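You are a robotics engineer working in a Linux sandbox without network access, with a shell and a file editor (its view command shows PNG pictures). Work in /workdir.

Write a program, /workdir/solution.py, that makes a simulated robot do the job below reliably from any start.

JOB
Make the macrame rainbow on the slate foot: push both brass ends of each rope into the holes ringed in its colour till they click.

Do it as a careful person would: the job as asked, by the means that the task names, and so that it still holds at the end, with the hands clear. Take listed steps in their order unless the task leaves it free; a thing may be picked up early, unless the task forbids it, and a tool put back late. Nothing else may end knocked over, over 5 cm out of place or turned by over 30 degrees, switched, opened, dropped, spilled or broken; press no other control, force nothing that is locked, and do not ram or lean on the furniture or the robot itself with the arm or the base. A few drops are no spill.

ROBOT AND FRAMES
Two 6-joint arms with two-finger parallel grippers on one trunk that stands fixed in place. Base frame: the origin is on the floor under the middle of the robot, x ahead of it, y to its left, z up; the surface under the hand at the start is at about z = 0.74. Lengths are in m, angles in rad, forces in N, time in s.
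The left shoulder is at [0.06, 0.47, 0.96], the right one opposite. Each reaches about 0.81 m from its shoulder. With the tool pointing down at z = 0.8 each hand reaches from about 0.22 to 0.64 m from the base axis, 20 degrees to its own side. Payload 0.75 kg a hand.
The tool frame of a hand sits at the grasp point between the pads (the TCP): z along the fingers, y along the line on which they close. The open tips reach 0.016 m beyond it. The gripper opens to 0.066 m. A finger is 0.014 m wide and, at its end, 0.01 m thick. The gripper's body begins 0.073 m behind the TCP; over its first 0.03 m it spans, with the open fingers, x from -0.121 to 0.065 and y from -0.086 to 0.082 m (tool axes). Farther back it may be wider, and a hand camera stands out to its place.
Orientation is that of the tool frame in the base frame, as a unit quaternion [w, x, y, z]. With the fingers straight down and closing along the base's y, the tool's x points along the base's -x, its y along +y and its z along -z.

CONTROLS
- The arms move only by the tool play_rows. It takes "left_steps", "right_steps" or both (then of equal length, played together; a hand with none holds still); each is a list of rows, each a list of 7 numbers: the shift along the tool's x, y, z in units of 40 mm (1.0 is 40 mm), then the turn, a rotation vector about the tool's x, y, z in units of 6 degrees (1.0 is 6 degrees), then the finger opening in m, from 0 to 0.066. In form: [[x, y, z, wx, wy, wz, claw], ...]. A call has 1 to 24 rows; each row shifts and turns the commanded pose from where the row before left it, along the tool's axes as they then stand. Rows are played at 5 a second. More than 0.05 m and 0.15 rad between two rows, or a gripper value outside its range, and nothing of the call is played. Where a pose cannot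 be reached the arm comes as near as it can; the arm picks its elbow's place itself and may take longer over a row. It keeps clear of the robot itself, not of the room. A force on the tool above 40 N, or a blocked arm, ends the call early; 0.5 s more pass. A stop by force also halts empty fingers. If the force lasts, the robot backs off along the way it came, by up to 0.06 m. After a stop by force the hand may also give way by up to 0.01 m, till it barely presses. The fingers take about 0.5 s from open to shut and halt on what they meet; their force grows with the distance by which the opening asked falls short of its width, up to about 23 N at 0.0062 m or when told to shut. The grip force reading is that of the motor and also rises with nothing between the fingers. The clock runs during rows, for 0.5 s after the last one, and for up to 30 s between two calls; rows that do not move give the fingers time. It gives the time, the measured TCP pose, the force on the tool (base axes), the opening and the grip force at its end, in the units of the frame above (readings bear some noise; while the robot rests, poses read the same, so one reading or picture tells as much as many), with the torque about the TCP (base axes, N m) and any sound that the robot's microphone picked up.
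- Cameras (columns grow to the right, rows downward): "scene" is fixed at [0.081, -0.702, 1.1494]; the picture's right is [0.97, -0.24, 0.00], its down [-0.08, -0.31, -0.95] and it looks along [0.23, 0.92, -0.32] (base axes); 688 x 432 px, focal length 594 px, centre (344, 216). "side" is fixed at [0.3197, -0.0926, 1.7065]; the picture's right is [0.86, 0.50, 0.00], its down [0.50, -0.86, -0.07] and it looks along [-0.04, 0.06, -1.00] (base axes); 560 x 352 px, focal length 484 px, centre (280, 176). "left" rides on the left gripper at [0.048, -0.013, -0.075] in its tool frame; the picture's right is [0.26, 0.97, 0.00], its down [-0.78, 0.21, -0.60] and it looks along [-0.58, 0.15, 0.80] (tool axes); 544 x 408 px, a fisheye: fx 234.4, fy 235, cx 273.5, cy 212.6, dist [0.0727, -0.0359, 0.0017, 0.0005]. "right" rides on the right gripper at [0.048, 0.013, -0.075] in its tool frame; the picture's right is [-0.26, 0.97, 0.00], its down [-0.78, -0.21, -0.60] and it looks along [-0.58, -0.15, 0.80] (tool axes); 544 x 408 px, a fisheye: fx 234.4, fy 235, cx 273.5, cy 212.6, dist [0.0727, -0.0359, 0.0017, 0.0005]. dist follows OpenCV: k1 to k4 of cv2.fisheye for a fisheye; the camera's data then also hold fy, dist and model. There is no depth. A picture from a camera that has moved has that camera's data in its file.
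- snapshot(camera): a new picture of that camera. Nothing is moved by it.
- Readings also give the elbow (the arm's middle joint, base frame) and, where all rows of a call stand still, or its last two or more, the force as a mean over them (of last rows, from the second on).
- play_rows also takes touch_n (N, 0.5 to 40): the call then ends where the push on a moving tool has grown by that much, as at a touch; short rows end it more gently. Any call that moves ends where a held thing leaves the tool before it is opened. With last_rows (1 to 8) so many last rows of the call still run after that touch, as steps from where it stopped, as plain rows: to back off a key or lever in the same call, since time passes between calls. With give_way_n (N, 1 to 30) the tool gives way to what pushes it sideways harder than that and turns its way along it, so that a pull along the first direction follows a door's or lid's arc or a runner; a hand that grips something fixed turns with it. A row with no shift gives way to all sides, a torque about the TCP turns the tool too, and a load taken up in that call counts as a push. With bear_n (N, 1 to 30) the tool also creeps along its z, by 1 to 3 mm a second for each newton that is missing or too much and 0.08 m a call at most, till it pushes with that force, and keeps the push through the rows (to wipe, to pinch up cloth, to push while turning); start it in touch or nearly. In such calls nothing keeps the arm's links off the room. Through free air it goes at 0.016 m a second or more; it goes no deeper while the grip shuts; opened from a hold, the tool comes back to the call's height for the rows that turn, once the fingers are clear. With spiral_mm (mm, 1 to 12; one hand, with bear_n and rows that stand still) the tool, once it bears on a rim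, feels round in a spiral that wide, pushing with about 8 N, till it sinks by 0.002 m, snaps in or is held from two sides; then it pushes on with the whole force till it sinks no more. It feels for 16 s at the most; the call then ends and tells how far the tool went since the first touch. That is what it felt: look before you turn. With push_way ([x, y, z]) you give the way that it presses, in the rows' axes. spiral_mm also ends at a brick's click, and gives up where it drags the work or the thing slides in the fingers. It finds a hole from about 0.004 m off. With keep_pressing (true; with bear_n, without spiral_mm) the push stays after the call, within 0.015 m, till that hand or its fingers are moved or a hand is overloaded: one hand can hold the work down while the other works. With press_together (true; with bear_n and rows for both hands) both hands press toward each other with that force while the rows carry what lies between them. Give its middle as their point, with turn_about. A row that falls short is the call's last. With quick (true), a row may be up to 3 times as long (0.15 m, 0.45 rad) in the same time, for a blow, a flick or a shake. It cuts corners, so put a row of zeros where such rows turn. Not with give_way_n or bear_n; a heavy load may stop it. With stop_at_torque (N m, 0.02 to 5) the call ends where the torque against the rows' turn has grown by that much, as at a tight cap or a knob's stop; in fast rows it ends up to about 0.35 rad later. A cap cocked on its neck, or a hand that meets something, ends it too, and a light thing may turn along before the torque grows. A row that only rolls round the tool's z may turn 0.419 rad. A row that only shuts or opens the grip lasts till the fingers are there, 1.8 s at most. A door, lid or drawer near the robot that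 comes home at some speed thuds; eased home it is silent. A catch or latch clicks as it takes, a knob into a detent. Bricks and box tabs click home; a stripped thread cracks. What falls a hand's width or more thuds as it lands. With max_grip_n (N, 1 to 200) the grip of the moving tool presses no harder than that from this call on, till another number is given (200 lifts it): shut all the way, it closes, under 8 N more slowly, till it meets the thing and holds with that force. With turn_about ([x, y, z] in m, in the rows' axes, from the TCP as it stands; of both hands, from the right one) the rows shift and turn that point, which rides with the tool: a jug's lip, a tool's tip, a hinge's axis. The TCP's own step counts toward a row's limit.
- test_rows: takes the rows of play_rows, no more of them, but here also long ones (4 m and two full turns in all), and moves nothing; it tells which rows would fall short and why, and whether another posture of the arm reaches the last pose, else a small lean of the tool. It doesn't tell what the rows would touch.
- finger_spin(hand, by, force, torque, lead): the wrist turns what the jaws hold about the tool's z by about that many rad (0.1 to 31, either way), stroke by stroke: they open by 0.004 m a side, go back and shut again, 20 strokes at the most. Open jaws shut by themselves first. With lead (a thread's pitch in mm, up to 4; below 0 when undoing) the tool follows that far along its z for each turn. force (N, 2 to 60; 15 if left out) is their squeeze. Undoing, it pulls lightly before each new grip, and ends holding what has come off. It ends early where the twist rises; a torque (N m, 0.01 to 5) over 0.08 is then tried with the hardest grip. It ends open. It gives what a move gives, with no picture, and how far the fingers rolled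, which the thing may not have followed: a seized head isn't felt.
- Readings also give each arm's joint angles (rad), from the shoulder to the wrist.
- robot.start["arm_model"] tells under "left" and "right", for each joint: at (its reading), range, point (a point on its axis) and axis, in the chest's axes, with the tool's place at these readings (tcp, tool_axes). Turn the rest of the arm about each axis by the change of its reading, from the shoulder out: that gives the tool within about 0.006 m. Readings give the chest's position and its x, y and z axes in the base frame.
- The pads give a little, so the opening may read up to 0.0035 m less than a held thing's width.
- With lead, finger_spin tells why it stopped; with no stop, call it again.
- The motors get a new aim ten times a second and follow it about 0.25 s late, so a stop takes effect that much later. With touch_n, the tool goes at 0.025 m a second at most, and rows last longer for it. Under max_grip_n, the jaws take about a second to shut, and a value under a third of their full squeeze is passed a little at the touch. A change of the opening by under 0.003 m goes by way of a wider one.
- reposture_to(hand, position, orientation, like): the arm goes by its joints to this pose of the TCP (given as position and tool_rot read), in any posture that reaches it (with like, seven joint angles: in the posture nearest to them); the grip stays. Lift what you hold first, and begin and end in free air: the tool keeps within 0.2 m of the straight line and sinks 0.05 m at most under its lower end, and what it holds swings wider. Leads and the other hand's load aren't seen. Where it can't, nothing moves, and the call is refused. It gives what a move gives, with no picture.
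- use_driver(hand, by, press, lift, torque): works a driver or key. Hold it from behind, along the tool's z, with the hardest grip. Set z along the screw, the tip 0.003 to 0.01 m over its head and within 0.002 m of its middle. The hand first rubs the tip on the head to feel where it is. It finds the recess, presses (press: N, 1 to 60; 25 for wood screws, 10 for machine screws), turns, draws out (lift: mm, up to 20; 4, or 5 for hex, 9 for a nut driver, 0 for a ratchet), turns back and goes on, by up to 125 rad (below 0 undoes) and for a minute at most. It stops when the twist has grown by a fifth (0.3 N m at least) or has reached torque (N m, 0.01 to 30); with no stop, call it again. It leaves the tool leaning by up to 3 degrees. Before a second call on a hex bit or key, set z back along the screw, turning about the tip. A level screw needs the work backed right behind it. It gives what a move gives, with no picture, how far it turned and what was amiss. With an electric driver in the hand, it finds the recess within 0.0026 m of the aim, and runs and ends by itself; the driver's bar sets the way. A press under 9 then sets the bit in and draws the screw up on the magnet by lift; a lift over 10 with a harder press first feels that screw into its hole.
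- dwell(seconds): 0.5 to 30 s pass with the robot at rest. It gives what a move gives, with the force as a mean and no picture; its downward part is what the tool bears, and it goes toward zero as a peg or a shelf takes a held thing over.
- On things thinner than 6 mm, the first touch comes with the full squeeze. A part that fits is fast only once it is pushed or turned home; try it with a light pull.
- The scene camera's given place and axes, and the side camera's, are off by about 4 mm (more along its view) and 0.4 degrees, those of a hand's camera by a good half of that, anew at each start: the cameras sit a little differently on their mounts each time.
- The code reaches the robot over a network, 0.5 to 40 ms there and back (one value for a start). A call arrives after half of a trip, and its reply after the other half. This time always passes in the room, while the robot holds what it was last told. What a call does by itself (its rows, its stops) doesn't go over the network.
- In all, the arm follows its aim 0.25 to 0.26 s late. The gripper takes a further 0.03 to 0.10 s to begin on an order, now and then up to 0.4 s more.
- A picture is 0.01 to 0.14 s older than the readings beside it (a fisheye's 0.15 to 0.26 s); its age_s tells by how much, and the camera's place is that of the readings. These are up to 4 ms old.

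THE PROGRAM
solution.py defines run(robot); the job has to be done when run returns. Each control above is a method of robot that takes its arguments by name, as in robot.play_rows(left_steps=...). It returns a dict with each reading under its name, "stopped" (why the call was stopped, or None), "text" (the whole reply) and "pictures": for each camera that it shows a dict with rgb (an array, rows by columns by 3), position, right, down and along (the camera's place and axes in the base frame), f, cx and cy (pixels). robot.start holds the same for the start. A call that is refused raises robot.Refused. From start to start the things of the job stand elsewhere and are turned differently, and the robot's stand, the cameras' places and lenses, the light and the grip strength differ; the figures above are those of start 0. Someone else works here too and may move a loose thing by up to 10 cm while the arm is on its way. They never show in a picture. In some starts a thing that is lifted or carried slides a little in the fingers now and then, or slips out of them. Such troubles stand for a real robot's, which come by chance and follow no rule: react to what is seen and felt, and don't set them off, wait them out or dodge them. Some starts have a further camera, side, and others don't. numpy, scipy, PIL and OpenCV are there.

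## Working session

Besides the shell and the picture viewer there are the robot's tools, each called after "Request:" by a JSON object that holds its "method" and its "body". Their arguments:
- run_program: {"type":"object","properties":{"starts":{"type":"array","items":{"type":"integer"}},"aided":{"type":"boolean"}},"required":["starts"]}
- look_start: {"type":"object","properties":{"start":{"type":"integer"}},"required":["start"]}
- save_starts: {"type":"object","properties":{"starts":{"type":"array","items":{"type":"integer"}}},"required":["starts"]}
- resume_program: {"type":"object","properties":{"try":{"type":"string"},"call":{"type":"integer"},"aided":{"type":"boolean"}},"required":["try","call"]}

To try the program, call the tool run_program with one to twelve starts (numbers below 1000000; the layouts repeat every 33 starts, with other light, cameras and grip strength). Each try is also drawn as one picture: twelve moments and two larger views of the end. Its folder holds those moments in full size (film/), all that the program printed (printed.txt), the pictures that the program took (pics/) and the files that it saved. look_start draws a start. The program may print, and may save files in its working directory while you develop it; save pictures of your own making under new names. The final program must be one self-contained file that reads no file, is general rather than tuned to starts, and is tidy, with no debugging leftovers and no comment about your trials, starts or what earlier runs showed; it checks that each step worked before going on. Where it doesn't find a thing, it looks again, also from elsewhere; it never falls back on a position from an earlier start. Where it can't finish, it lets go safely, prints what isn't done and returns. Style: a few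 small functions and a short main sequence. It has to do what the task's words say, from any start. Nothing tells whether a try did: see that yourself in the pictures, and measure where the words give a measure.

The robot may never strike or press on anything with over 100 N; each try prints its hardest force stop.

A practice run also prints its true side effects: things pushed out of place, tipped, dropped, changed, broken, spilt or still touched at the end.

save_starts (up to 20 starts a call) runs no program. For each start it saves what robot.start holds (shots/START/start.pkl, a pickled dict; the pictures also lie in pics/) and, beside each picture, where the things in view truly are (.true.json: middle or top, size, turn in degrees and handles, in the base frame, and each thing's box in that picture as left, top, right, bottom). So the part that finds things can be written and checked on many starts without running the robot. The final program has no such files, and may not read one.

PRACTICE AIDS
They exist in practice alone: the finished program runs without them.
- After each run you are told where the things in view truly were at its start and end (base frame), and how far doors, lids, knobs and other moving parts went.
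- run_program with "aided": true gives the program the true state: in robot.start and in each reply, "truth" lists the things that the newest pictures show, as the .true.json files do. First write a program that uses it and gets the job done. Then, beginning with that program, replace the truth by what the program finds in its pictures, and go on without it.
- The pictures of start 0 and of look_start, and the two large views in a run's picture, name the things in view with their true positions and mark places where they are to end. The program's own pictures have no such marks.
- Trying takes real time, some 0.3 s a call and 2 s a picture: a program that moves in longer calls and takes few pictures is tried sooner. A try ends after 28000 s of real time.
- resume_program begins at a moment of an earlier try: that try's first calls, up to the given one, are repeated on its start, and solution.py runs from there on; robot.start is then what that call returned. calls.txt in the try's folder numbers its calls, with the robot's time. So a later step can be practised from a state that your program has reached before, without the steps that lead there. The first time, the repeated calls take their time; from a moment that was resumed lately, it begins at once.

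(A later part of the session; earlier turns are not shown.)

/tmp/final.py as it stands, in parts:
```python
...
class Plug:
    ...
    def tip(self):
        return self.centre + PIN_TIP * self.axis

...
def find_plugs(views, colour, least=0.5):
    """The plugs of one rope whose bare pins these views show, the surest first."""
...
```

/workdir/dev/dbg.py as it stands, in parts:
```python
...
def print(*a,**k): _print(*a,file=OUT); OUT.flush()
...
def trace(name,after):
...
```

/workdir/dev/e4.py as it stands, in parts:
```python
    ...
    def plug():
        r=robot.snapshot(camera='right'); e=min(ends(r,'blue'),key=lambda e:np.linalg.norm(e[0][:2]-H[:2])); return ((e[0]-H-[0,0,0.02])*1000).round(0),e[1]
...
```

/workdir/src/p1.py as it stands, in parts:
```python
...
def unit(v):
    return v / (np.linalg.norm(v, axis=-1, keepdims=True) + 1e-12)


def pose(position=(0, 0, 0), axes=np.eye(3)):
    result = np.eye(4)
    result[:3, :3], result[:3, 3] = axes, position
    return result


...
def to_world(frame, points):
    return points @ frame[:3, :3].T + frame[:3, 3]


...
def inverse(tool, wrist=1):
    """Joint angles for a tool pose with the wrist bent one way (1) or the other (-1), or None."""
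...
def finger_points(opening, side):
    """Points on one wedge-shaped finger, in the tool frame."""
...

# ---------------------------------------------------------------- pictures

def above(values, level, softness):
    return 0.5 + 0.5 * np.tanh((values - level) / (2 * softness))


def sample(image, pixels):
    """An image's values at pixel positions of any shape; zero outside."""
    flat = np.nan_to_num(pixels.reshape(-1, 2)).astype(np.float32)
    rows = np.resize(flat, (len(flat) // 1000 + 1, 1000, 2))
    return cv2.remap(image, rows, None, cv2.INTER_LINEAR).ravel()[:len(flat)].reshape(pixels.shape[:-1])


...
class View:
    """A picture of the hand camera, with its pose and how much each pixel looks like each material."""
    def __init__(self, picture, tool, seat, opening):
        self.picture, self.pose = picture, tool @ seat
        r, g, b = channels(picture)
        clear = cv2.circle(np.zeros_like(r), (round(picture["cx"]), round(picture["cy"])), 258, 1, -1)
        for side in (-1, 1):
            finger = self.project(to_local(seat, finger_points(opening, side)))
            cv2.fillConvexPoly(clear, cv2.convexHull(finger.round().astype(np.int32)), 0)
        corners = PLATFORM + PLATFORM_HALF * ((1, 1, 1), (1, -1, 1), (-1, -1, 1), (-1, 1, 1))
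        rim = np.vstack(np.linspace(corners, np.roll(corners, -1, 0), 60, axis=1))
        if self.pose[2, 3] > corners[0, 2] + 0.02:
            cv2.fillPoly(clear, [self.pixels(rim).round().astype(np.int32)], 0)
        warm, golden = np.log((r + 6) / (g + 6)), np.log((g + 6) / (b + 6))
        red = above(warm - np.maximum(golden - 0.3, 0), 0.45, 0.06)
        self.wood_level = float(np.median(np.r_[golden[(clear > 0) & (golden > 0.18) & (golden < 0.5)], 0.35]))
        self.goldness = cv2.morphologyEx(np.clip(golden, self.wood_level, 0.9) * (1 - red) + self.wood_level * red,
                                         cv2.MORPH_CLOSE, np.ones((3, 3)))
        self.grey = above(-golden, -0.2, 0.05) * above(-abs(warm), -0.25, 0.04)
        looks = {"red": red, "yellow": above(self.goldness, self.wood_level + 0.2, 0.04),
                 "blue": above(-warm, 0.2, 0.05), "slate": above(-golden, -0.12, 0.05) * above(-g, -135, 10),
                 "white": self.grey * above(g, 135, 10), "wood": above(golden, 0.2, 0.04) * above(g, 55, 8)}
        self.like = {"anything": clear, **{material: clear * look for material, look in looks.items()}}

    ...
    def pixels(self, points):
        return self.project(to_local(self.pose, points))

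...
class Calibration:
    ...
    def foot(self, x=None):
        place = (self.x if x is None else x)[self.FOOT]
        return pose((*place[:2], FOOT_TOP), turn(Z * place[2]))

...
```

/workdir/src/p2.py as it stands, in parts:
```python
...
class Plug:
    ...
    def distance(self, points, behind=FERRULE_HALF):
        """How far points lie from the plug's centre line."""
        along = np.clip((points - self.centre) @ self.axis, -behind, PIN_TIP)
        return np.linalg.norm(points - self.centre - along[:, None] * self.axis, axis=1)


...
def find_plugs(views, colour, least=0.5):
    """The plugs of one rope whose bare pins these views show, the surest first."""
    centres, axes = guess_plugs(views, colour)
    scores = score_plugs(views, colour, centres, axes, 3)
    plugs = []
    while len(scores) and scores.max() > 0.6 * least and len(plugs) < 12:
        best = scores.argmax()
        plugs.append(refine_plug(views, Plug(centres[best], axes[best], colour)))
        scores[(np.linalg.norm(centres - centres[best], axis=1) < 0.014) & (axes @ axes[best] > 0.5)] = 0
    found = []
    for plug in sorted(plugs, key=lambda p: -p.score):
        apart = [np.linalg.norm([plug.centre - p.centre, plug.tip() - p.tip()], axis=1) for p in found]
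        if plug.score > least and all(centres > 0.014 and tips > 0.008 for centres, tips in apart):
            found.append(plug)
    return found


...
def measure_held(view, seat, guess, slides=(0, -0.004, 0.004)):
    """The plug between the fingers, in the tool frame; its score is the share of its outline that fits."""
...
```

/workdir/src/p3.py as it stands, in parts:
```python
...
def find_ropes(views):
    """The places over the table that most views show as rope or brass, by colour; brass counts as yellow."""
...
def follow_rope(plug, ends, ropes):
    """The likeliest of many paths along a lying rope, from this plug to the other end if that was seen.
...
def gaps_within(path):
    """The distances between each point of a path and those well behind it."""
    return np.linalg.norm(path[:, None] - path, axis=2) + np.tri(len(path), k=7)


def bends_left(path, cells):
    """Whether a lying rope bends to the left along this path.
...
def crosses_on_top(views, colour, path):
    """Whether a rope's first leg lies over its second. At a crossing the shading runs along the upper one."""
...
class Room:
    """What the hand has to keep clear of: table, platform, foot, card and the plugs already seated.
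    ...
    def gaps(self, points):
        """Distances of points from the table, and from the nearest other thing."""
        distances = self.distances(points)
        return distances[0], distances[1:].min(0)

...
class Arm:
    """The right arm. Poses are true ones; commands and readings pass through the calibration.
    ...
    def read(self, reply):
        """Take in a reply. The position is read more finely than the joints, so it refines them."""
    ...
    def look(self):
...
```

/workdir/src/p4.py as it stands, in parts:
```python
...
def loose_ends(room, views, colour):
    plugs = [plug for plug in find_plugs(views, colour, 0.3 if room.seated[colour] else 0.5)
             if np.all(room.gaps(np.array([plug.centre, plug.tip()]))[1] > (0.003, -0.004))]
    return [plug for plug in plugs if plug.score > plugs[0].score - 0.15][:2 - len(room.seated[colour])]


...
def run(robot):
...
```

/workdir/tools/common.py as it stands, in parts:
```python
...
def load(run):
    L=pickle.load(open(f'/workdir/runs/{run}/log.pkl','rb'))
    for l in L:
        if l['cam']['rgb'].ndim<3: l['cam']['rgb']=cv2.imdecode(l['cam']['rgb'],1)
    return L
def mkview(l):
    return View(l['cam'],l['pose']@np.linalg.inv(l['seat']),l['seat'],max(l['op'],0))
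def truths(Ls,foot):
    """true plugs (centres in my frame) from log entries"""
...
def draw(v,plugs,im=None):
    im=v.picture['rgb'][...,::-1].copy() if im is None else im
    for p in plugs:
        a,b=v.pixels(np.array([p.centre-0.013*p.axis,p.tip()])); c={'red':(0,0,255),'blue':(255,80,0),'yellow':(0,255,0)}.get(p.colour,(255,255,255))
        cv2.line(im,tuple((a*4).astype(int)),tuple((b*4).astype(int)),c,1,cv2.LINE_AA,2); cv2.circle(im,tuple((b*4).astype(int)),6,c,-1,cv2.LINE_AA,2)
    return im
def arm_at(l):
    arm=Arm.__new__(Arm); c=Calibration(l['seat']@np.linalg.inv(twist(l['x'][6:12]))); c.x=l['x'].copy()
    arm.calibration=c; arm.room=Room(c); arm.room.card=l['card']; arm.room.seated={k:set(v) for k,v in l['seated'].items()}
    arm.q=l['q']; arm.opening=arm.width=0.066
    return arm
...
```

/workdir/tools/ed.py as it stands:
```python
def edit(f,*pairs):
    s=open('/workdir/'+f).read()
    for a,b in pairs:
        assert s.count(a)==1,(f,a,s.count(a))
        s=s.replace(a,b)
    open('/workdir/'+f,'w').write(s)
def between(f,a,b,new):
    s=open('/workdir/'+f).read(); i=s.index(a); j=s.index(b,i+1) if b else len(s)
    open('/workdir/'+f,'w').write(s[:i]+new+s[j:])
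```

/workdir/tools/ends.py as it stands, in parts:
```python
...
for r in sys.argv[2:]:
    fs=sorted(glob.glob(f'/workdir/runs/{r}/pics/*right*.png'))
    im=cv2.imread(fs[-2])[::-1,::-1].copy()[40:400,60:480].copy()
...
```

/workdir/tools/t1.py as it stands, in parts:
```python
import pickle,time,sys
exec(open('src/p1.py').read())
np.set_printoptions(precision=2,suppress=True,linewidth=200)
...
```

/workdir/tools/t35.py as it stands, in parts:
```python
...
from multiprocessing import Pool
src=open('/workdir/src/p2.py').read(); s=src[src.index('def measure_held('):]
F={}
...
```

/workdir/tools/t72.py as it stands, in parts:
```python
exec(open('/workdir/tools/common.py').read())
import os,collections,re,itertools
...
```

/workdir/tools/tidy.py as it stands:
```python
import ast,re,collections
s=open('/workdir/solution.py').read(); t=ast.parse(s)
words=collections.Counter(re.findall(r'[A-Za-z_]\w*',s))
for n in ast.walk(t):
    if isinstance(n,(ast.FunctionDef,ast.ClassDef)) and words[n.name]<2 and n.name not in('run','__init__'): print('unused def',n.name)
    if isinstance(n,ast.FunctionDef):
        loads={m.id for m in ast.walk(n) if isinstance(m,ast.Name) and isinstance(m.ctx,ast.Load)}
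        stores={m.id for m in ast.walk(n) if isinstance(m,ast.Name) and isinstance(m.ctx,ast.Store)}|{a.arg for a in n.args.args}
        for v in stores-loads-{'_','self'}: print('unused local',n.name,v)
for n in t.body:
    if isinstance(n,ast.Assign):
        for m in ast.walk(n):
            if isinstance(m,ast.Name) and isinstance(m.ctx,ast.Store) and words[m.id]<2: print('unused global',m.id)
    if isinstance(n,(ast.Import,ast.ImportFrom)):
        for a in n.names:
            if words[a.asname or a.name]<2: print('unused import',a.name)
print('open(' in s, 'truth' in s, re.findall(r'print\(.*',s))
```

View /workdir/view/a.png

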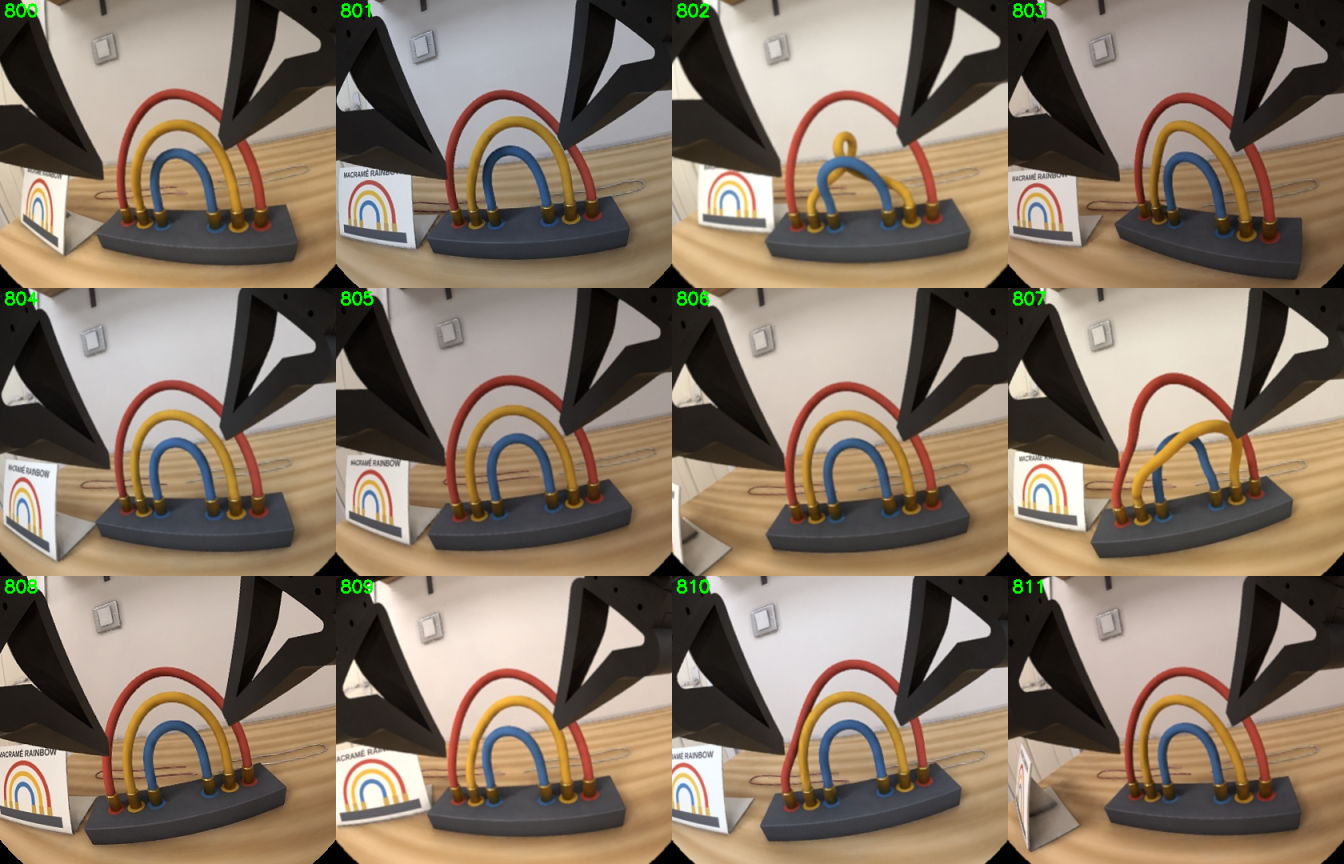

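```bash
cd /workdir; cat > tools/sheet.py <<'E'
import sys,glob,cv2,numpy as np,os
# sheet.py cols width RUN first last step
c,w,r,a,b,s=sys.argv[1:7]; c=int(c); w=int(w)
fs=sorted(glob.glob(f'/workdir/runs/{r}/pics/*right*.png'))
idx=range(int(a),int(b),int(s)) if len(sys.argv)==7 else map(int,sys.argv[7].split(','))
ims=[]
for i in idx:
    im=cv2.imread(fs[i])[::-1,::-1].copy(); im=cv2.resize(im,(w,w*3//4),interpolation=cv2.INTER_AREA)
    cv2.putText(im,f'{i}',(3,16),0,0.55,(0,255,0),2); ims.append(im)
while len(ims)%c: ims.append(0*ims[0])
cv2.imwrite('/workdir/view/a.png',np.vstack([np.hstack(ims[i:i+c]) for i in range(0,len(ims),c)])); print(len(fs))
E
python tools/sheet.py 6 240 067_start802 33 75 1
```

```text
103
```

View /workdir/view/a.png

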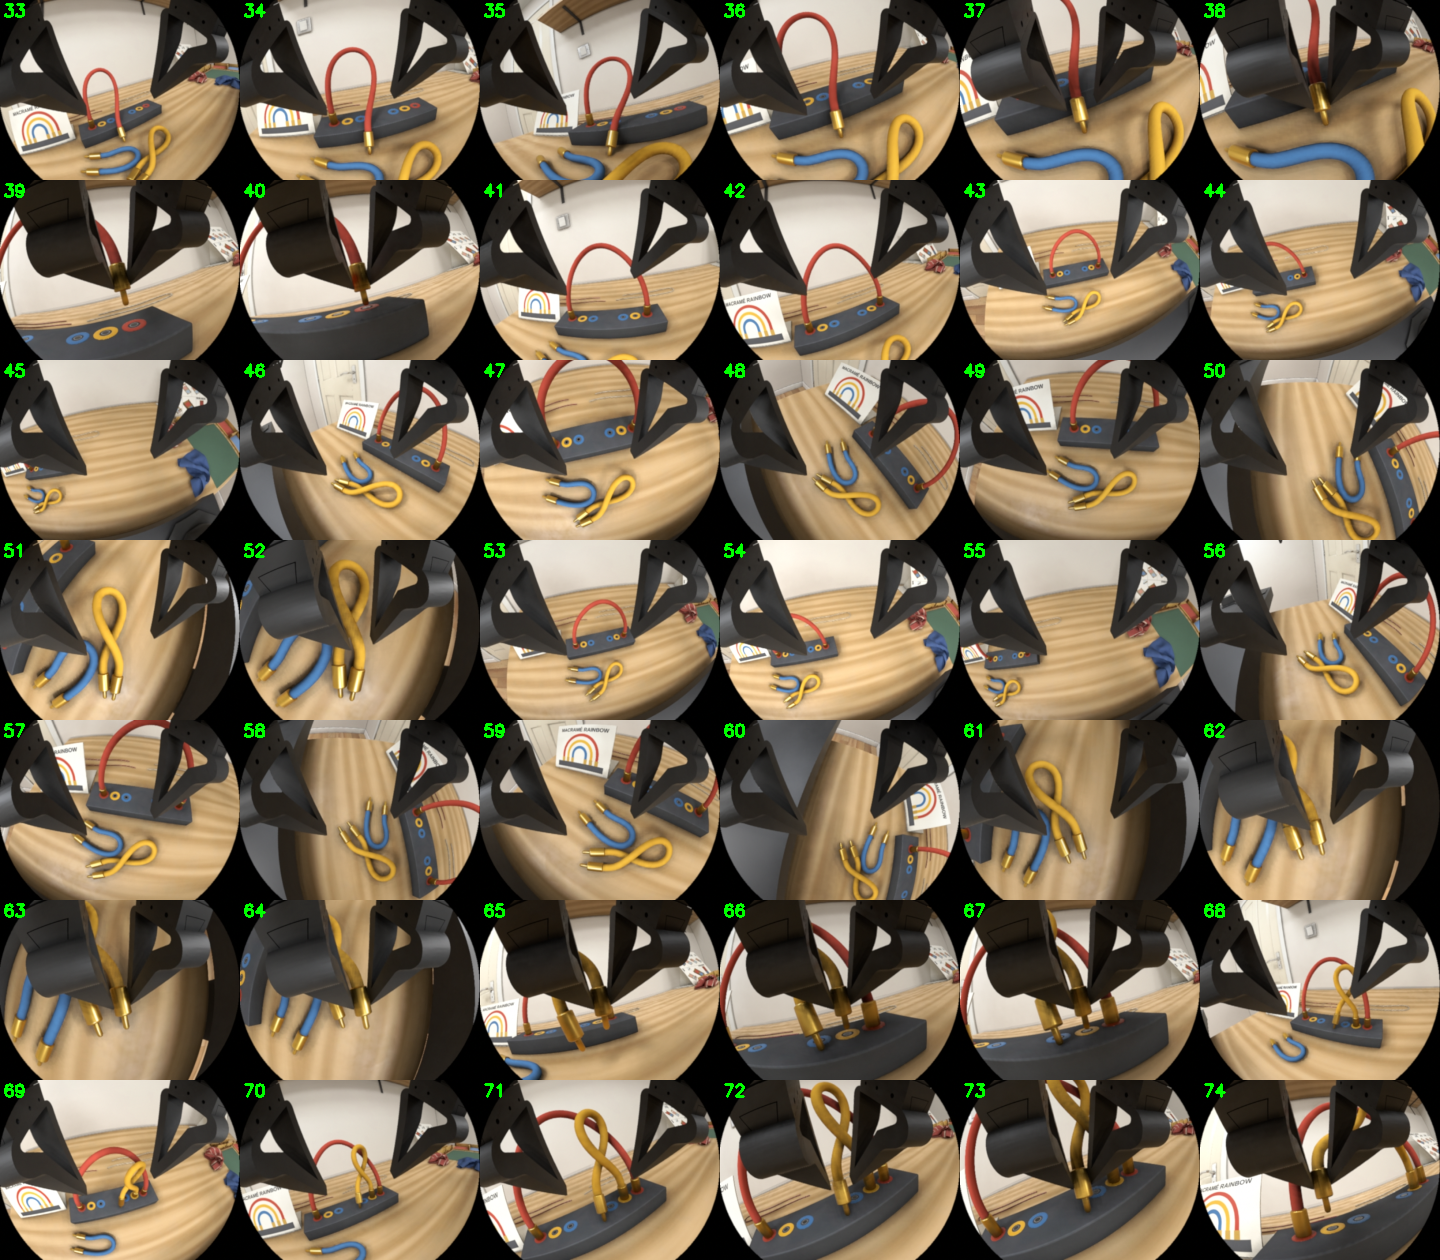

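```bash
cd /workdir; cat tools/common.py; ls runs/067_start802/pics | head -4; cat runs/067_start802/pics/$(ls runs/067_start802/pics | grep json | head -1)
```

```text
import pickle,time,sys,glob,os
exec(''.join(open(f).read() for f in sorted(glob.glob('/workdir/src/p?.py'))))
sys.path.insert(0,'/workdir/tools'); from mont import mont
np.set_printoptions(precision=3,suppress=True,linewidth=200)
def load(run):
    L=pickle.load(open(f'/workdir/runs/{run}/log.pkl','rb'))
    for l in L:
        if l['cam']['rgb'].ndim<3: l['cam']['rgb']=cv2.imdecode(l['cam']['rgb'],1)
    return L
def mkview(l):
    return View(l['cam'],l['pose']@np.linalg.inv(l['seat']),l['seat'],max(l['op'],0))
def truths(Ls,foot):
    """true plugs (centres in my frame) from log entries"""
    T={}; ft=None
    for l in Ls:
        for t in l['truth'] or []:
            if 'brass' in t['name']: T[(t['name'],tuple(np.round(t['centre'],2)))]=t
            if 'slate' in t['name']: ft=t
    Ft=pose(np.array(ft['centre'])+[0,0,0.016],turn(Z*np.radians((ft['yaw']+180)%180-90)))
    M=foot@np.linalg.inv(Ft)
    return [(t['name'].split()[0],to_world(M,np.array(t['centre'])),t['tilt']) for t in T.values()]
def draw(v,plugs,im=None):
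    im=v.picture['rgb'][...,::-1].copy() if im is None else im
    for p in plugs:
        a,b=v.pixels(np.array([p.centre-0.013*p.axis,p.tip()])); c={'red':(0,0,255),'blue':(255,80,0),'yellow':(0,255,0)}.get(p.colour,(255,255,255))
        cv2.line(im,tuple((a*4).astype(int)),tuple((b*4).astype(int)),c,1,cv2.LINE_AA,2); cv2.circle(im,tuple((b*4).astype(int)),6,c,-1,cv2.LINE_AA,2)
    return im
def arm_at(l):
    arm=Arm.__new__(Arm); c=Calibration(l['seat']@np.linalg.inv(twist(l['x'][6:12]))); c.x=l['x'].copy()
    arm.calibration=c; arm.room=Room(c); arm.room.card=l['card']; arm.room.seated={k:set(v) for k,v in l['seated'].items()}
    arm.q=l['q']; arm.opening=arm.width=0.066
    return arm
def gtxt(arm,g):
    if g is None: return 'none'
    return 'cost %.2f foot %s z %s op %.3f y%.1f w%d'%(g.cost,(1000*to_local(arm.calibration.foot(),g.plug.centre)).round(),g.tool[:3,2].round(2),g.opening,1000*g.plug.seen_from(g.tool).centre[1],g.wrist)
000_left.json
000_left.png
000_right.json
000_right.png
{"position": [0.2765, 0.1335, 1.117], "right": [-0.2539, 0.967, 0.0203], "down": [0.7845, 0.1936, 0.5891], "along": [0.5658, 0.1654, -0.8078], "f": 234.4, "cx": 273.5, "cy": 212.6, "fy": 235.0, "dist": [0.0727, -0.0359, 0.0017, 0.0005], "model": "fisheye", "age_s": 0.19}
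```

Request:
{"method": "save_starts", "body": {"starts": [802,807]}}

```text
shots/802: start.pkl, pics/000_scene.true.json, pics/000_right.true.json, pics/000_left.true.json, pics/000_side.true.json
shots/807: start.pkl, pics/000_scene.true.json, pics/000_right.true.json, pics/000_left.true.json, pics/000_side.true.json
```

```bash
cd /workdir; cat > tools/replay.py <<'E'
exec(open('/workdir/tools/common.py').read())
import json
def replay(run,upto=999):
    """views of a run without a log (wide-open pictures only)"""
    start=pickle.load(open(f'/workdir/shots/{run.split("start")[1]}/start.pkl','rb'))
    class R: pass
    r=R(); r.start=start; arm=Arm(r); V={}
    for i,f in enumerate(sorted(glob.glob(f'/workdir/runs/{run}/pics/*right.png'))[:upto]):
        if i==0: continue
        p=json.load(open(f[:-3]+'json')); p['rgb']=cv2.imread(f)[...,::-1].copy()
        cam=pose(p['position'],Rotation.from_matrix(np.column_stack([p[w] for w in('right','down','along')])).as_matrix())
        tool=cam@np.linalg.inv(arm.calibration.mount)
        v=View(p,tool,arm.calibration.mount,0.066)
        px=v.pixels(to_world(tool,np.vstack([finger_points(0.02,s) for s in(-1,1)])))
        if np.mean(sample(p['rgb'][...,1].astype(np.float32),px)<85)>0.8: continue
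        opts=[]
        for w in (1,-1):
            q=inverse(tool,w)
            if q is None: continue
            a=copy.copy(arm); a.calibration=copy.deepcopy(arm.calibration); a.q=q; a.width=0.066
            a.robot=R(); a.robot.snapshot=lambda camera:{'pictures':{'right':p}}
            x0=a.calibration.x.copy(); v=a.look()
            opts.append((np.linalg.norm((a.calibration.x-x0)[:18])-0.002*(w==1),w,a,v))
        _,w,arm,v=min(opts,key=lambda o:o[0]); V[i]=v; v.foot=arm.calibration.foot()
    arm.room=Room(arm.calibration)
    return arm,V
E
cat > tools/t73.py <<'E'
exec(open('/workdir/tools/replay.py').read())
arm,V=replay('067_start802',61); print(list(V)); pickle.dump((arm.calibration,V),open('/tmp/v802.pkl','wb'))
arm.room.seated['red']={1,-1}
ims=[]
for ids in (range(43,51),range(53,61)):
    views=[V[i] for i in ids]; ends=loose_ends(arm.room,views,'yellow'); ropes=find_ropes(views)
    im=cv2.resize(views[-2].picture['rgb'][...,::-1],None,fx=3,fy=3,interpolation=cv2.INTER_CUBIC); v=views[-2]
    for e,c in zip(ends,((0,0,255),(255,0,0))):
        path=follow_rope(e,ends,ropes); print(e.centre,e.axis,e.score,'left',bends_left(path,ropes['yellow']),'top',crosses_on_top(views,'yellow',path),gaps_within(path).min())
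        cv2.polylines(im,[(3*v.pixels(np.c_[path,np.full(len(path),0.75)])).astype(np.int32)],False,c,1,cv2.LINE_AA)
    m=(3*v.pixels(np.r_[path.mean(0),0.75])).astype(int); ims.append(im[m[1]-200:m[1]+200,m[0]-250:m[0]+250][::-1,::-1])
cv2.imwrite('/workdir/view/a.png',np.hstack(ims))
E
python tools/t73.py
```

```text
[1, 2, 3, 4, 5, 6, 7, 8, 9, 10, 11, 12, 13, 14, 15, 16, 17, 18, 19, 20, 21, 22, 31, 32, 33, 34, 35, 36, 41, 42, 43, 44, 45, 46, 47, 48, 49, 50, 51, 53, 54, 55, 56, 57, 58, 59, 60]
[ 0.293 -0.023  0.749] [-0.636  0.772 -0.018] 0.6434357660986241 left False top False 0.0014402894292320284
[ 0.305 -0.001  0.749] [-0.317  0.945  0.08 ] 0.5726148618473371 left True top False 0.0049881057703644585
[0.276 0.009 0.748] [-0.371  0.928 -0.023] 0.7365776897615848 left False top True 0.001823553445959957
[ 0.291 -0.015  0.748] [-0.739  0.673 -0.014] 0.6774342471061885 left True top False 0.003126548037537888
```

View /workdir/view/a.png

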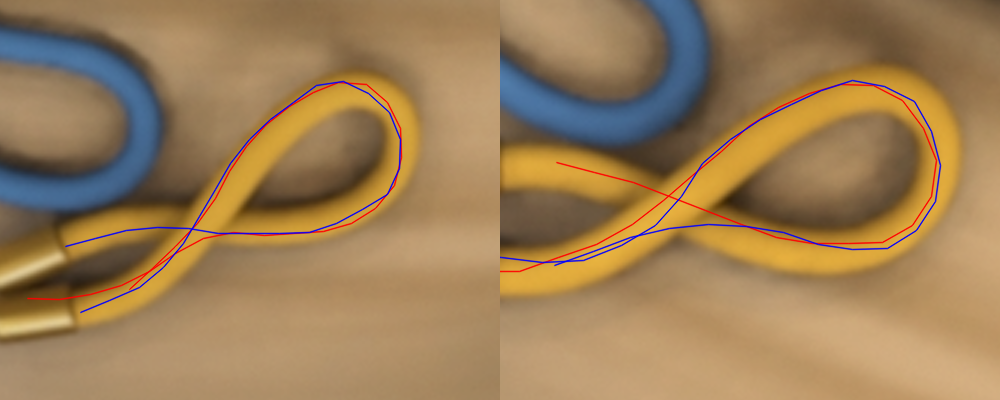

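```bash
cd /workdir; cat > tools/t74.py <<'E'
exec(open('/workdir/tools/common.py').read())
c,V=pickle.load(open('/tmp/v802.pkl','rb')); room=Room(c); room.seated['red']={1,-1}
views=[V[i] for i in range(53,61)]
for n in (6,8): print(n,[(p.centre,p.axis.round(2),round(p.score,2)) for p in find_plugs(views[:n],'yellow',0.4)])
P=find_plugs(views,'yellow',0.4); ims=[]
for v in views[3:]:
    im=draw(v,P); m=v.pixels(np.array([0.295,-0.01,0.75])).astype(int); im=np.pad(im,((60,60),(60,60),(0,0)))
    ims.append(cv2.resize(im[m[1]:m[1]+120,m[0]:m[0]+120][::-1,::-1],None,fx=2.4,fy=2.4,interpolation=cv2.INTER_CUBIC))
cv2.imwrite('/workdir/view/a.png',np.hstack(ims))
E
python tools/t74.py
```

```text
6 [(array([ 0.294, -0.017,  0.749]), array([-0.77,  0.64,  0.02]), np.float64(0.66)), (array([0.307, 0.008, 0.749]), array([-0.33,  0.94,  0.07]), np.float64(0.57)), (array([ 0.283, -0.002,  0.75 ]), array([-0.32,  0.95,  0.05]), np.float64(0.55)), (array([ 0.311, -0.006,  0.756]), array([-0.15,  0.96, -0.23]), np.float64(0.45))]
8 [(array([0.276, 0.009, 0.748]), array([-0.37,  0.93, -0.02]), np.float64(0.74)), (array([ 0.291, -0.015,  0.748]), array([-0.74,  0.67, -0.01]), np.float64(0.68)), (array([0.3  , 0.018, 0.748]), array([-0.46,  0.89, -0.01]), np.float64(0.68)), (array([0.306, 0.007, 0.755]), array([-0.34,  0.94, -0.08]), np.float64(0.55)), (array([ 0.312, -0.004,  0.749]), array([-0.22,  0.97,  0.04]), np.float64(0.47)), (array([ 0.283, -0.002,  0.759]), array([-0.28,  0.89, -0.37]), np.float64(0.46))]
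```

View /workdir/view/a.png

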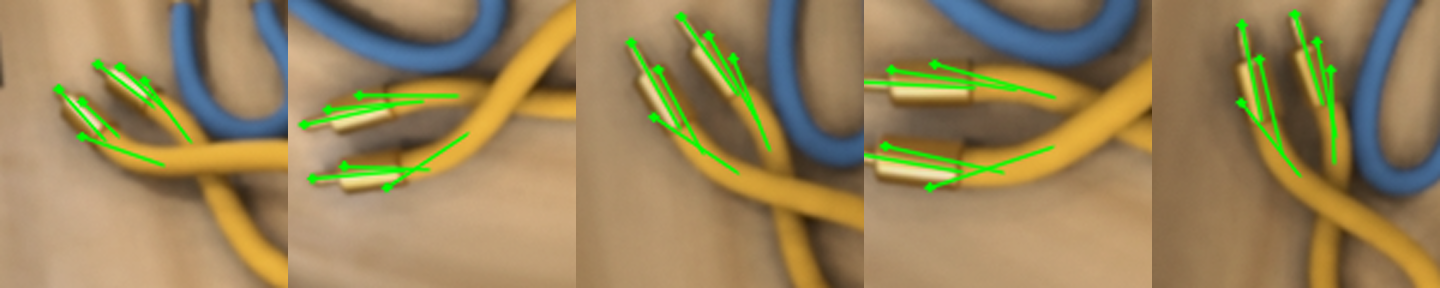

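```bash
cd /workdir; cat > tools/t75.py <<'E'
exec(open('/workdir/tools/common.py').read())
c,V=pickle.load(open('/tmp/v802.pkl','rb'))
p=Plug(np.array([0.276, 0.009, 0.748]), np.array([-0.37,  0.93, -0.02]))
for i in (56,57,59):
    v=V[i]; side=unit(np.cross(p.axis,p.centre-v.pose[:3,3])); pts=p.centre+np.outer(np.arange(-0.012,0.0121,0.0015),side); px=v.pixels(pts)
    print(i,'wood',round(v.wood_level,2),'px/mm',np.linalg.norm(px[-1]-px[0])/24)
    for k in range(3): print(sample(v.picture['rgb'][...,k].astype(np.float32),px).round())
    print(sample(v.goldness,px).round(2))
E
python tools/t75.py; python tools/sheet.py 6 240 067_start807 0 0 0 1,5,8,10,11,12,13,14,15,16,17,18,19,20,21,22,23,24,25,26,27,28,29,30,31,32,33,34,35,36
```

```text
56 wood 0.3 px/mm 0.9239577245072224
[122. 129. 133. 139. 150. 175. 217. 236. 230. 189. 155. 132. 124. 136. 148. 154. 159.]
[102. 106. 106. 105. 112. 140. 190. 223. 206. 156. 115.  93.  91. 109. 125. 132. 137.]
[ 81.  81.  71.  54.  50.  80. 144. 184. 156.  90.  47.  36.  48.  77.  99. 107. 112.]
[0.3  0.3  0.39 0.6  0.71 0.51 0.3  0.3  0.31 0.51 0.79 0.83 0.58 0.34 0.3  0.3  0.3 ]
57 wood 0.31 px/mm 1.015934003959884
[105.  97. 101. 115. 134. 149. 162. 199. 233. 236. 231. 184. 134. 148. 172. 177. 178.]
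[ 91.  81.  78.  83.  94. 108. 123. 168. 218. 227. 211. 154. 102. 121. 149. 153. 153.]
[ 76.  65.  52.  40.  36.  40.  51.  94. 146. 151. 129.  83.  53.  89. 123. 129. 129.]
[0.31 0.31 0.39 0.65 0.85 0.9  0.79 0.55 0.43 0.44 0.47 0.58 0.57 0.32 0.31 0.31 0.31]
59 wood 0.31 px/mm 1.313377194775487
[104. 104. 110. 124. 133. 138. 148. 183. 216. 236. 230. 163. 119. 140. 153. 158. 165.]
[ 87.  86.  84.  86.  93.  98. 110. 143. 178. 214. 213. 130.  85. 112. 128. 133. 138.]
[ 70.  67.  55.  38.  33.  36.  42.  63.  95. 157. 166.  73.  36.  79.  99. 103. 106.]
[0.31 0.31 0.4  0.74 0.9  0.9  0.88 0.77 0.59 0.34 0.31 0.53 0.72 0.35 0.31 0.31 0.31]
111
```

View /workdir/view/a.png

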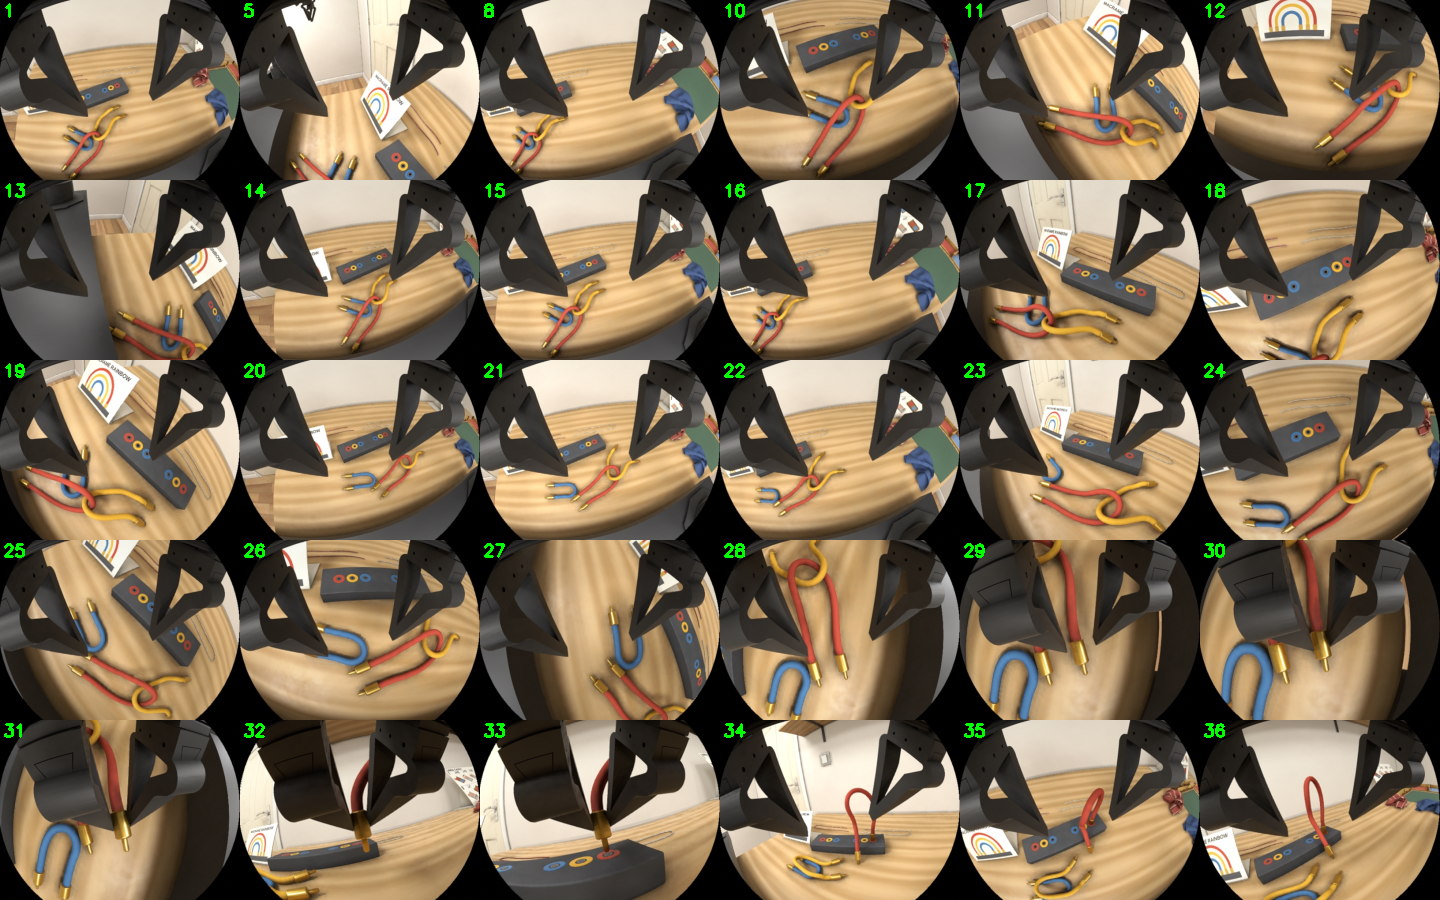

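```bash
cd /workdir; python tools/sheet.py 6 240 067_start807 44 80 2 ; python - <<'E'
exec(open('/workdir/tools/common.py').read())
import re
for r in sorted(os.listdir('/workdir/runs')):
    if int(r.split('start')[1])%33==15 and os.path.exists(f'/workdir/runs/{r}/log.pkl') and int(r[:3])>30:
        L=load(r); print(r,[(t['name'],t['centre'],t.get('top_z')) for t in L[-1]['truth'] or [] if t['name'].endswith('rope')])
E
```

```text
111
031_start48 [('blue rope', [0.493, -0.115, 0.838], 0.875), ('yellow rope', [0.469, -0.128, 0.85], 0.893), ('red rope', [0.481, -0.12, 0.873], 0.933)]
032_start15 [('blue rope', [0.492, -0.116, 0.838], 0.875), ('yellow rope', [0.516, -0.108, 0.848], 0.888), ('red rope', [0.492, -0.118, 0.875], 0.942)]
033_start15 [('blue rope', [0.483, -0.118, 0.838], 0.873), ('yellow rope', [0.487, -0.126, 0.855], 0.905), ('red rope', [0.501, -0.119, 0.875], 0.943)]
035_start81 [('blue rope', [0.495, -0.115, 0.838], 0.875), ('yellow rope', [0.511, -0.103, 0.85], 0.895), ('red rope', [0.495, -0.115, 0.874], 0.94)]
061_start609 [('blue rope', [0.489, -0.119, 0.838], 0.875), ('yellow rope', [0.496, -0.11, 0.854], 0.904), ('red rope', [0.507, -0.112, 0.873], 0.938)]
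063_start609 [('blue rope', [0.491, -0.117, 0.838], 0.875), ('yellow rope', [0.514, -0.109, 0.848], 0.889), ('red rope', [0.494, -0.117, 0.874], 0.94)]
```

View /workdir/view/a.png

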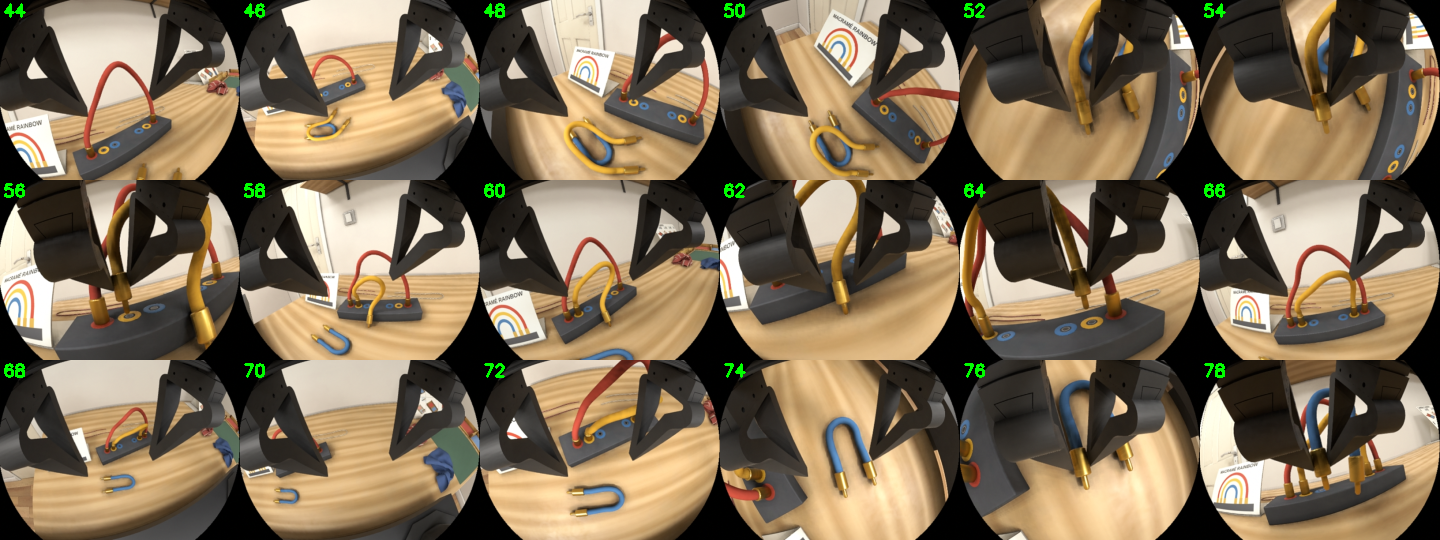

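```bash
cd /workdir; nproc; cat > tools/t76.py <<'E'
# usage: t76.py tag [src patch file]  -> finder on logged surveys
exec(open('/workdir/tools/common.py').read())
import re
from multiprocessing import Pool
def one(run):
    L=load(run); o=[]; seen=set()
    lines=[re.search(r'v(\d+)\] loose_ends (\w+)',x) for x in open(f'/workdir/runs/{run}/trace.txt')]
    for m in filter(None,lines):
        i,c=int(m[1]),m[2]; l=L[i]
        if 'survey' not in l or (c,len(l['seated'][c])) in seen or (c!='yellow' and hash(run[-3:]+c+str(i))%1 ): continue
        if c!='yellow' and (int(run[-3:])+i)%3: continue
        seen.add((c,len(l['seated'][c])))
        views=[mkview(L[k]) for k in l['survey']]; room=arm_at(l).room
        try: T=[p for n,p,t in truths([L[k] for k in l['survey']],l['foot']) if n==c]
        except Exception: continue
        P=[p for p in find_plugs(views,c,0.3) if np.all(room.gaps(np.array([p.centre,p.tip()]))[1]>(0.003,-0.004))]
        o.append((run,i,c,len(l['seated'][c]),[(p.score,min([np.linalg.norm(p.centre+0.007*p.axis-t) for t in T]+[1]),p.centre,p.axis) for p in P]))
    return o
runs=[r for r in sorted(os.listdir('/workdir/runs')) if int(r[:3]) in (57,58,59,60,64,66) and os.path.exists(f'/workdir/runs/{r}/log.pkl')]
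R=sum(Pool(2).map(one,runs,1),[]); pickle.dump(R,open(f'/tmp/find_{sys.argv[1]}.pkl','wb')); print(len(R))
E
cat > tools/t77.py <<'E'
import pickle,sys,numpy as np
for tag in sys.argv[1:]:
    R=pickle.load(open(f'/tmp/find_{tag}.pkl','rb'))
    for c in ('yellow','red','blue'):
        for s in (0,1):
            S=[r for r in R if r[2]==c and r[3]==s]
            t=np.array([max([p[0] for p in r[4] if p[1]<0.006]+[0]) for r in S]); f=np.array([max([p[0] for p in r[4] if p[1]>=0.006]+[0]) for r in S])
            t2=np.array([sorted([p[0] for p in r[4] if p[1]<0.006]+[0,0])[-2] for r in S])
            e=[p[1] for r in S for p in r[4] if p[1]<0.006 and p[0]>0.6]
            print(tag,c,s,len(S),'true',np.percentile(t,[5,20,50]).round(2),'2nd',np.percentile(t2,[10,50]).round(2),'false',np.percentile(f,[50,80,95]).round(2),'f>t',(f>t).sum(),'false listed',((f>t-0.15)&(f>t2)&(f>0.5)).sum(),'err %.2f'%(1000*np.mean(e)))
E
time python tools/t76.py base; python tools/t77.py base
```

```text
2multiprocessing.pool.RemoteTraceback: 
"""
Traceback (most recent call last):
  File "/workdir/tools/t76.py", line 11, in one
    if c!='yellow' and (int(run[-3:])+i)%3: continue
                        ~~~^^^^^^^^^^
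ValueError: invalid literal for int() with base 10: 't26'
"""

The above exception was the direct cause of the following exception:

Traceback (most recent call last):
  File "/workdir/tools/t76.py", line 20, in <module>
    R=sum(Pool(2).map(one,runs,1),[]); pickle.dump(R,open(f'/tmp/find_{sys.argv[1]}.pkl','wb')); print(len(R))
          ~~~~~~~~~~~^^^^^^^^^^^^
ValueError: invalid literal for int() with base 10: 't26'

real	3m40.409s
user	7m7.673s
sys	0m3.572s
Traceback (most recent call last):
  File "/workdir/tools/t77.py", line 3, in <module>
    R=pickle.load(open(f'/tmp/find_{tag}.pkl','rb'))
                  ~~~~^^^^^^^^^^^^^^^^^^^^^^^^^^^^^
FileNotFoundError: [Errno 2] No such file or directory: '/tmp/find_base.pkl'
```

```bash
cd /workdir; sed -i "s/(int(run\[-3:\])+i)%3/(int(run.split('start')[1])+i)%5/" tools/t76.py; (time python tools/t76.py base) 2>&1 | tail -4
python - <<'E'
exec(open('/workdir/tools/ed.py').read())
edit('src/p1.py',
('''        self.goldness = cv2.morphologyEx(np.clip(golden, self.wood_level, 0.9) * (1 - red) + self.wood_level * red,
                                         cv2.MORPH_CLOSE, np.ones((3, 3)))
''','''        gold = np.clip(golden, self.wood_level, 0.9) * (1 - red) + self.wood_level * red
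        narrow, wide = (cv2.morphologyEx(gold, cv2.MORPH_CLOSE, np.ones((size, size))) for size in (3, 9))
        glint = above(cv2.morphologyEx(g, cv2.MORPH_TOPHAT, np.ones((11, 11))), 55, 8) * above(golden, 0.14, 0.02)
        self.goldness = narrow + glint * (wide - narrow)  # a pale glint counts as golden as the brass beside it
'''))
E
(time python tools/t76.py glint) 2>&1 | tail -4; python tools/t77.py base glint
```

```text
real	2m59.250s
user	5m50.094s
sys	0m2.567s

real	3m7.001s
user	6m4.594s
sys	0m3.084s
base yellow 0 53 true [0.61 0.8  0.88] 2nd [0.09 0.83] false [0.62 0.68 0.74] f>t 3 false listed 5 err 1.71
base yellow 1 52 true [0.78 0.83 0.86] 2nd [0. 0.] false [0.4  0.46 0.59] f>t 1 false listed 1 err 1.44
base red 0 31 true [0.5  0.69 0.79] 2nd [0.   0.62] false [0.43 0.5  0.7 ] f>t 2 false listed 4 err 1.76
base red 1 17 true [0.37 0.59 0.74] 2nd [0. 0.] false [0.   0.39 0.46] f>t 0 false listed 0 err 1.81
base blue 0 27 true [0.65 0.7  0.77] 2nd [0.55 0.75] false [0.   0.37 0.45] f>t 0 false listed 0 err 1.40
base blue 1 15 true [0.68 0.81 0.87] 2nd [0. 0.] false [0.   0.   0.39] f>t 0 false listed 0 err 1.43
glint yellow 0 53 true [0.72 0.82 0.91] 2nd [0.68 0.88] false [0.44 0.49 0.59] f>t 1 false listed 2 err 1.59
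glint yellow 1 52 true [0.78 0.83 0.86] 2nd [0. 0.] false [0.4  0.46 0.6 ] f>t 1 false listed 1 err 1.46
glint red 0 31 true [0.5  0.72 0.82] 2nd [0.   0.62] false [0.44 0.5  0.71] f>t 2 false listed 4 err 1.72
glint red 1 17 true [0.37 0.6  0.78] 2nd [0. 0.] false [0.   0.42 0.46] f>t 1 false listed 0 err 1.47
glint blue 0 27 true [0.7  0.73 0.8 ] 2nd [0.59 0.78] false [0.   0.36 0.39] f>t 0 false listed 0 err 1.25
glint blue 1 15 true [0.68 0.82 0.87] 2nd [0. 0.] false [0.   0.   0.39] f>t 0 false listed 0 err 1.42
```

```bash
cd /workdir; python - <<'E'
exec(open('/workdir/tools/ed.py').read())
edit('src/p2.py',
('''        apart = [np.linalg.norm([plug.centre - p.centre, plug.tip() - p.tip()], axis=1) for p in found]
        if plug.score > least and all(centres > 0.014 and tips > 0.008 for centres, tips in apart):
''','''        overlaps = any(np.linalg.norm(plug.centre - p.centre) < 0.014 or p.distance(plug.tip()[None])[0] < 0.008
                       for p in found)
        if plug.score > least and not overlaps:
'''))
exec(open('/workdir/tools/common.py').read())
R=pickle.load(open('/tmp/find_glint.pkl','rb')); lost=[]
for r in R:
    F=[]
    for s,e,c,a in r[4]:
        p=Plug(c,a)
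        if any(q.distance(p.tip()[None])[0]<0.008 for q in F): lost.append((round(float(s),2),round(1000*e)))
        else: F.append(p)
print('dropped true',[l for l in lost if l[1]<6],'false>0.5',[l for l in lost if l[1]>=6 and l[0]>0.5],len(lost))
E
python tools/t73.py | tail -4
cat > tools/t78.py <<'E'
exec(open('/workdir/tools/common.py').read())
from multiprocessing import Pool
def one(run):
    o=[]
    for l in load(run):
        if 'held' in l and l['op']>0.0125:
            v=mkview(l); p=measure_held(v,l['seat'],Plug(*l['guess'])); q=Plug(*l['held'])
            o.append((*(1000*(p.tip()-q.tip())),p.score))
    return o
R=np.array(sum(Pool(2).map(one,[r for r in os.listdir('/workdir/runs') if r.startswith('064')],1),[]))
print(len(R),R.mean(0),np.percentile(abs(R[:,:3]),[50,90,99,100],axis=0))
E
python tools/t78.py
```

```text
dropped true [] false>0.5 [] 40
[0.282 0.006 0.747] [-0.239  0.971 -0.006] 0.6903438374901173 left False top True 0.002807587056282245
[0.299 0.01  0.748] [-0.45   0.893  0.006] 0.6602332054174131 left True top False 0.0035181495261985903
[0.277 0.01  0.748] [-0.404  0.915 -0.007] 0.8562079291955447 left False top True 0.0037697860803444262
[0.301 0.019 0.748] [-0.502  0.865  0.004] 0.7647178281953003 left True top False 0.004542622788035964
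330 [ 0.003  0.    -0.01   0.604] [[0.004 0.    0.018]
 [0.155 0.011 0.353]
 [0.827 0.036 1.543]
 [2.893 0.083 2.872]]
```

```bash
cd /workdir; cat src/p?.py > solution.py; python -m py_compile solution.py; awk 'length>120{print FILENAME": "FNR}' solution.py; python tools/tidy.py; cp solution.py final_068.py; rm -rf src_bak_068; cp -r src src_bak_068
```

```text
False False ['print(f"{job[0]} rope: {trouble}")', 'print(f"Not done: {2 - len(sides)} end(s) of the {colour} rope are not plugged in.")', 'print(f"Not done: an end of the {colour} rope stands in its hole but has not clicked.")']
```

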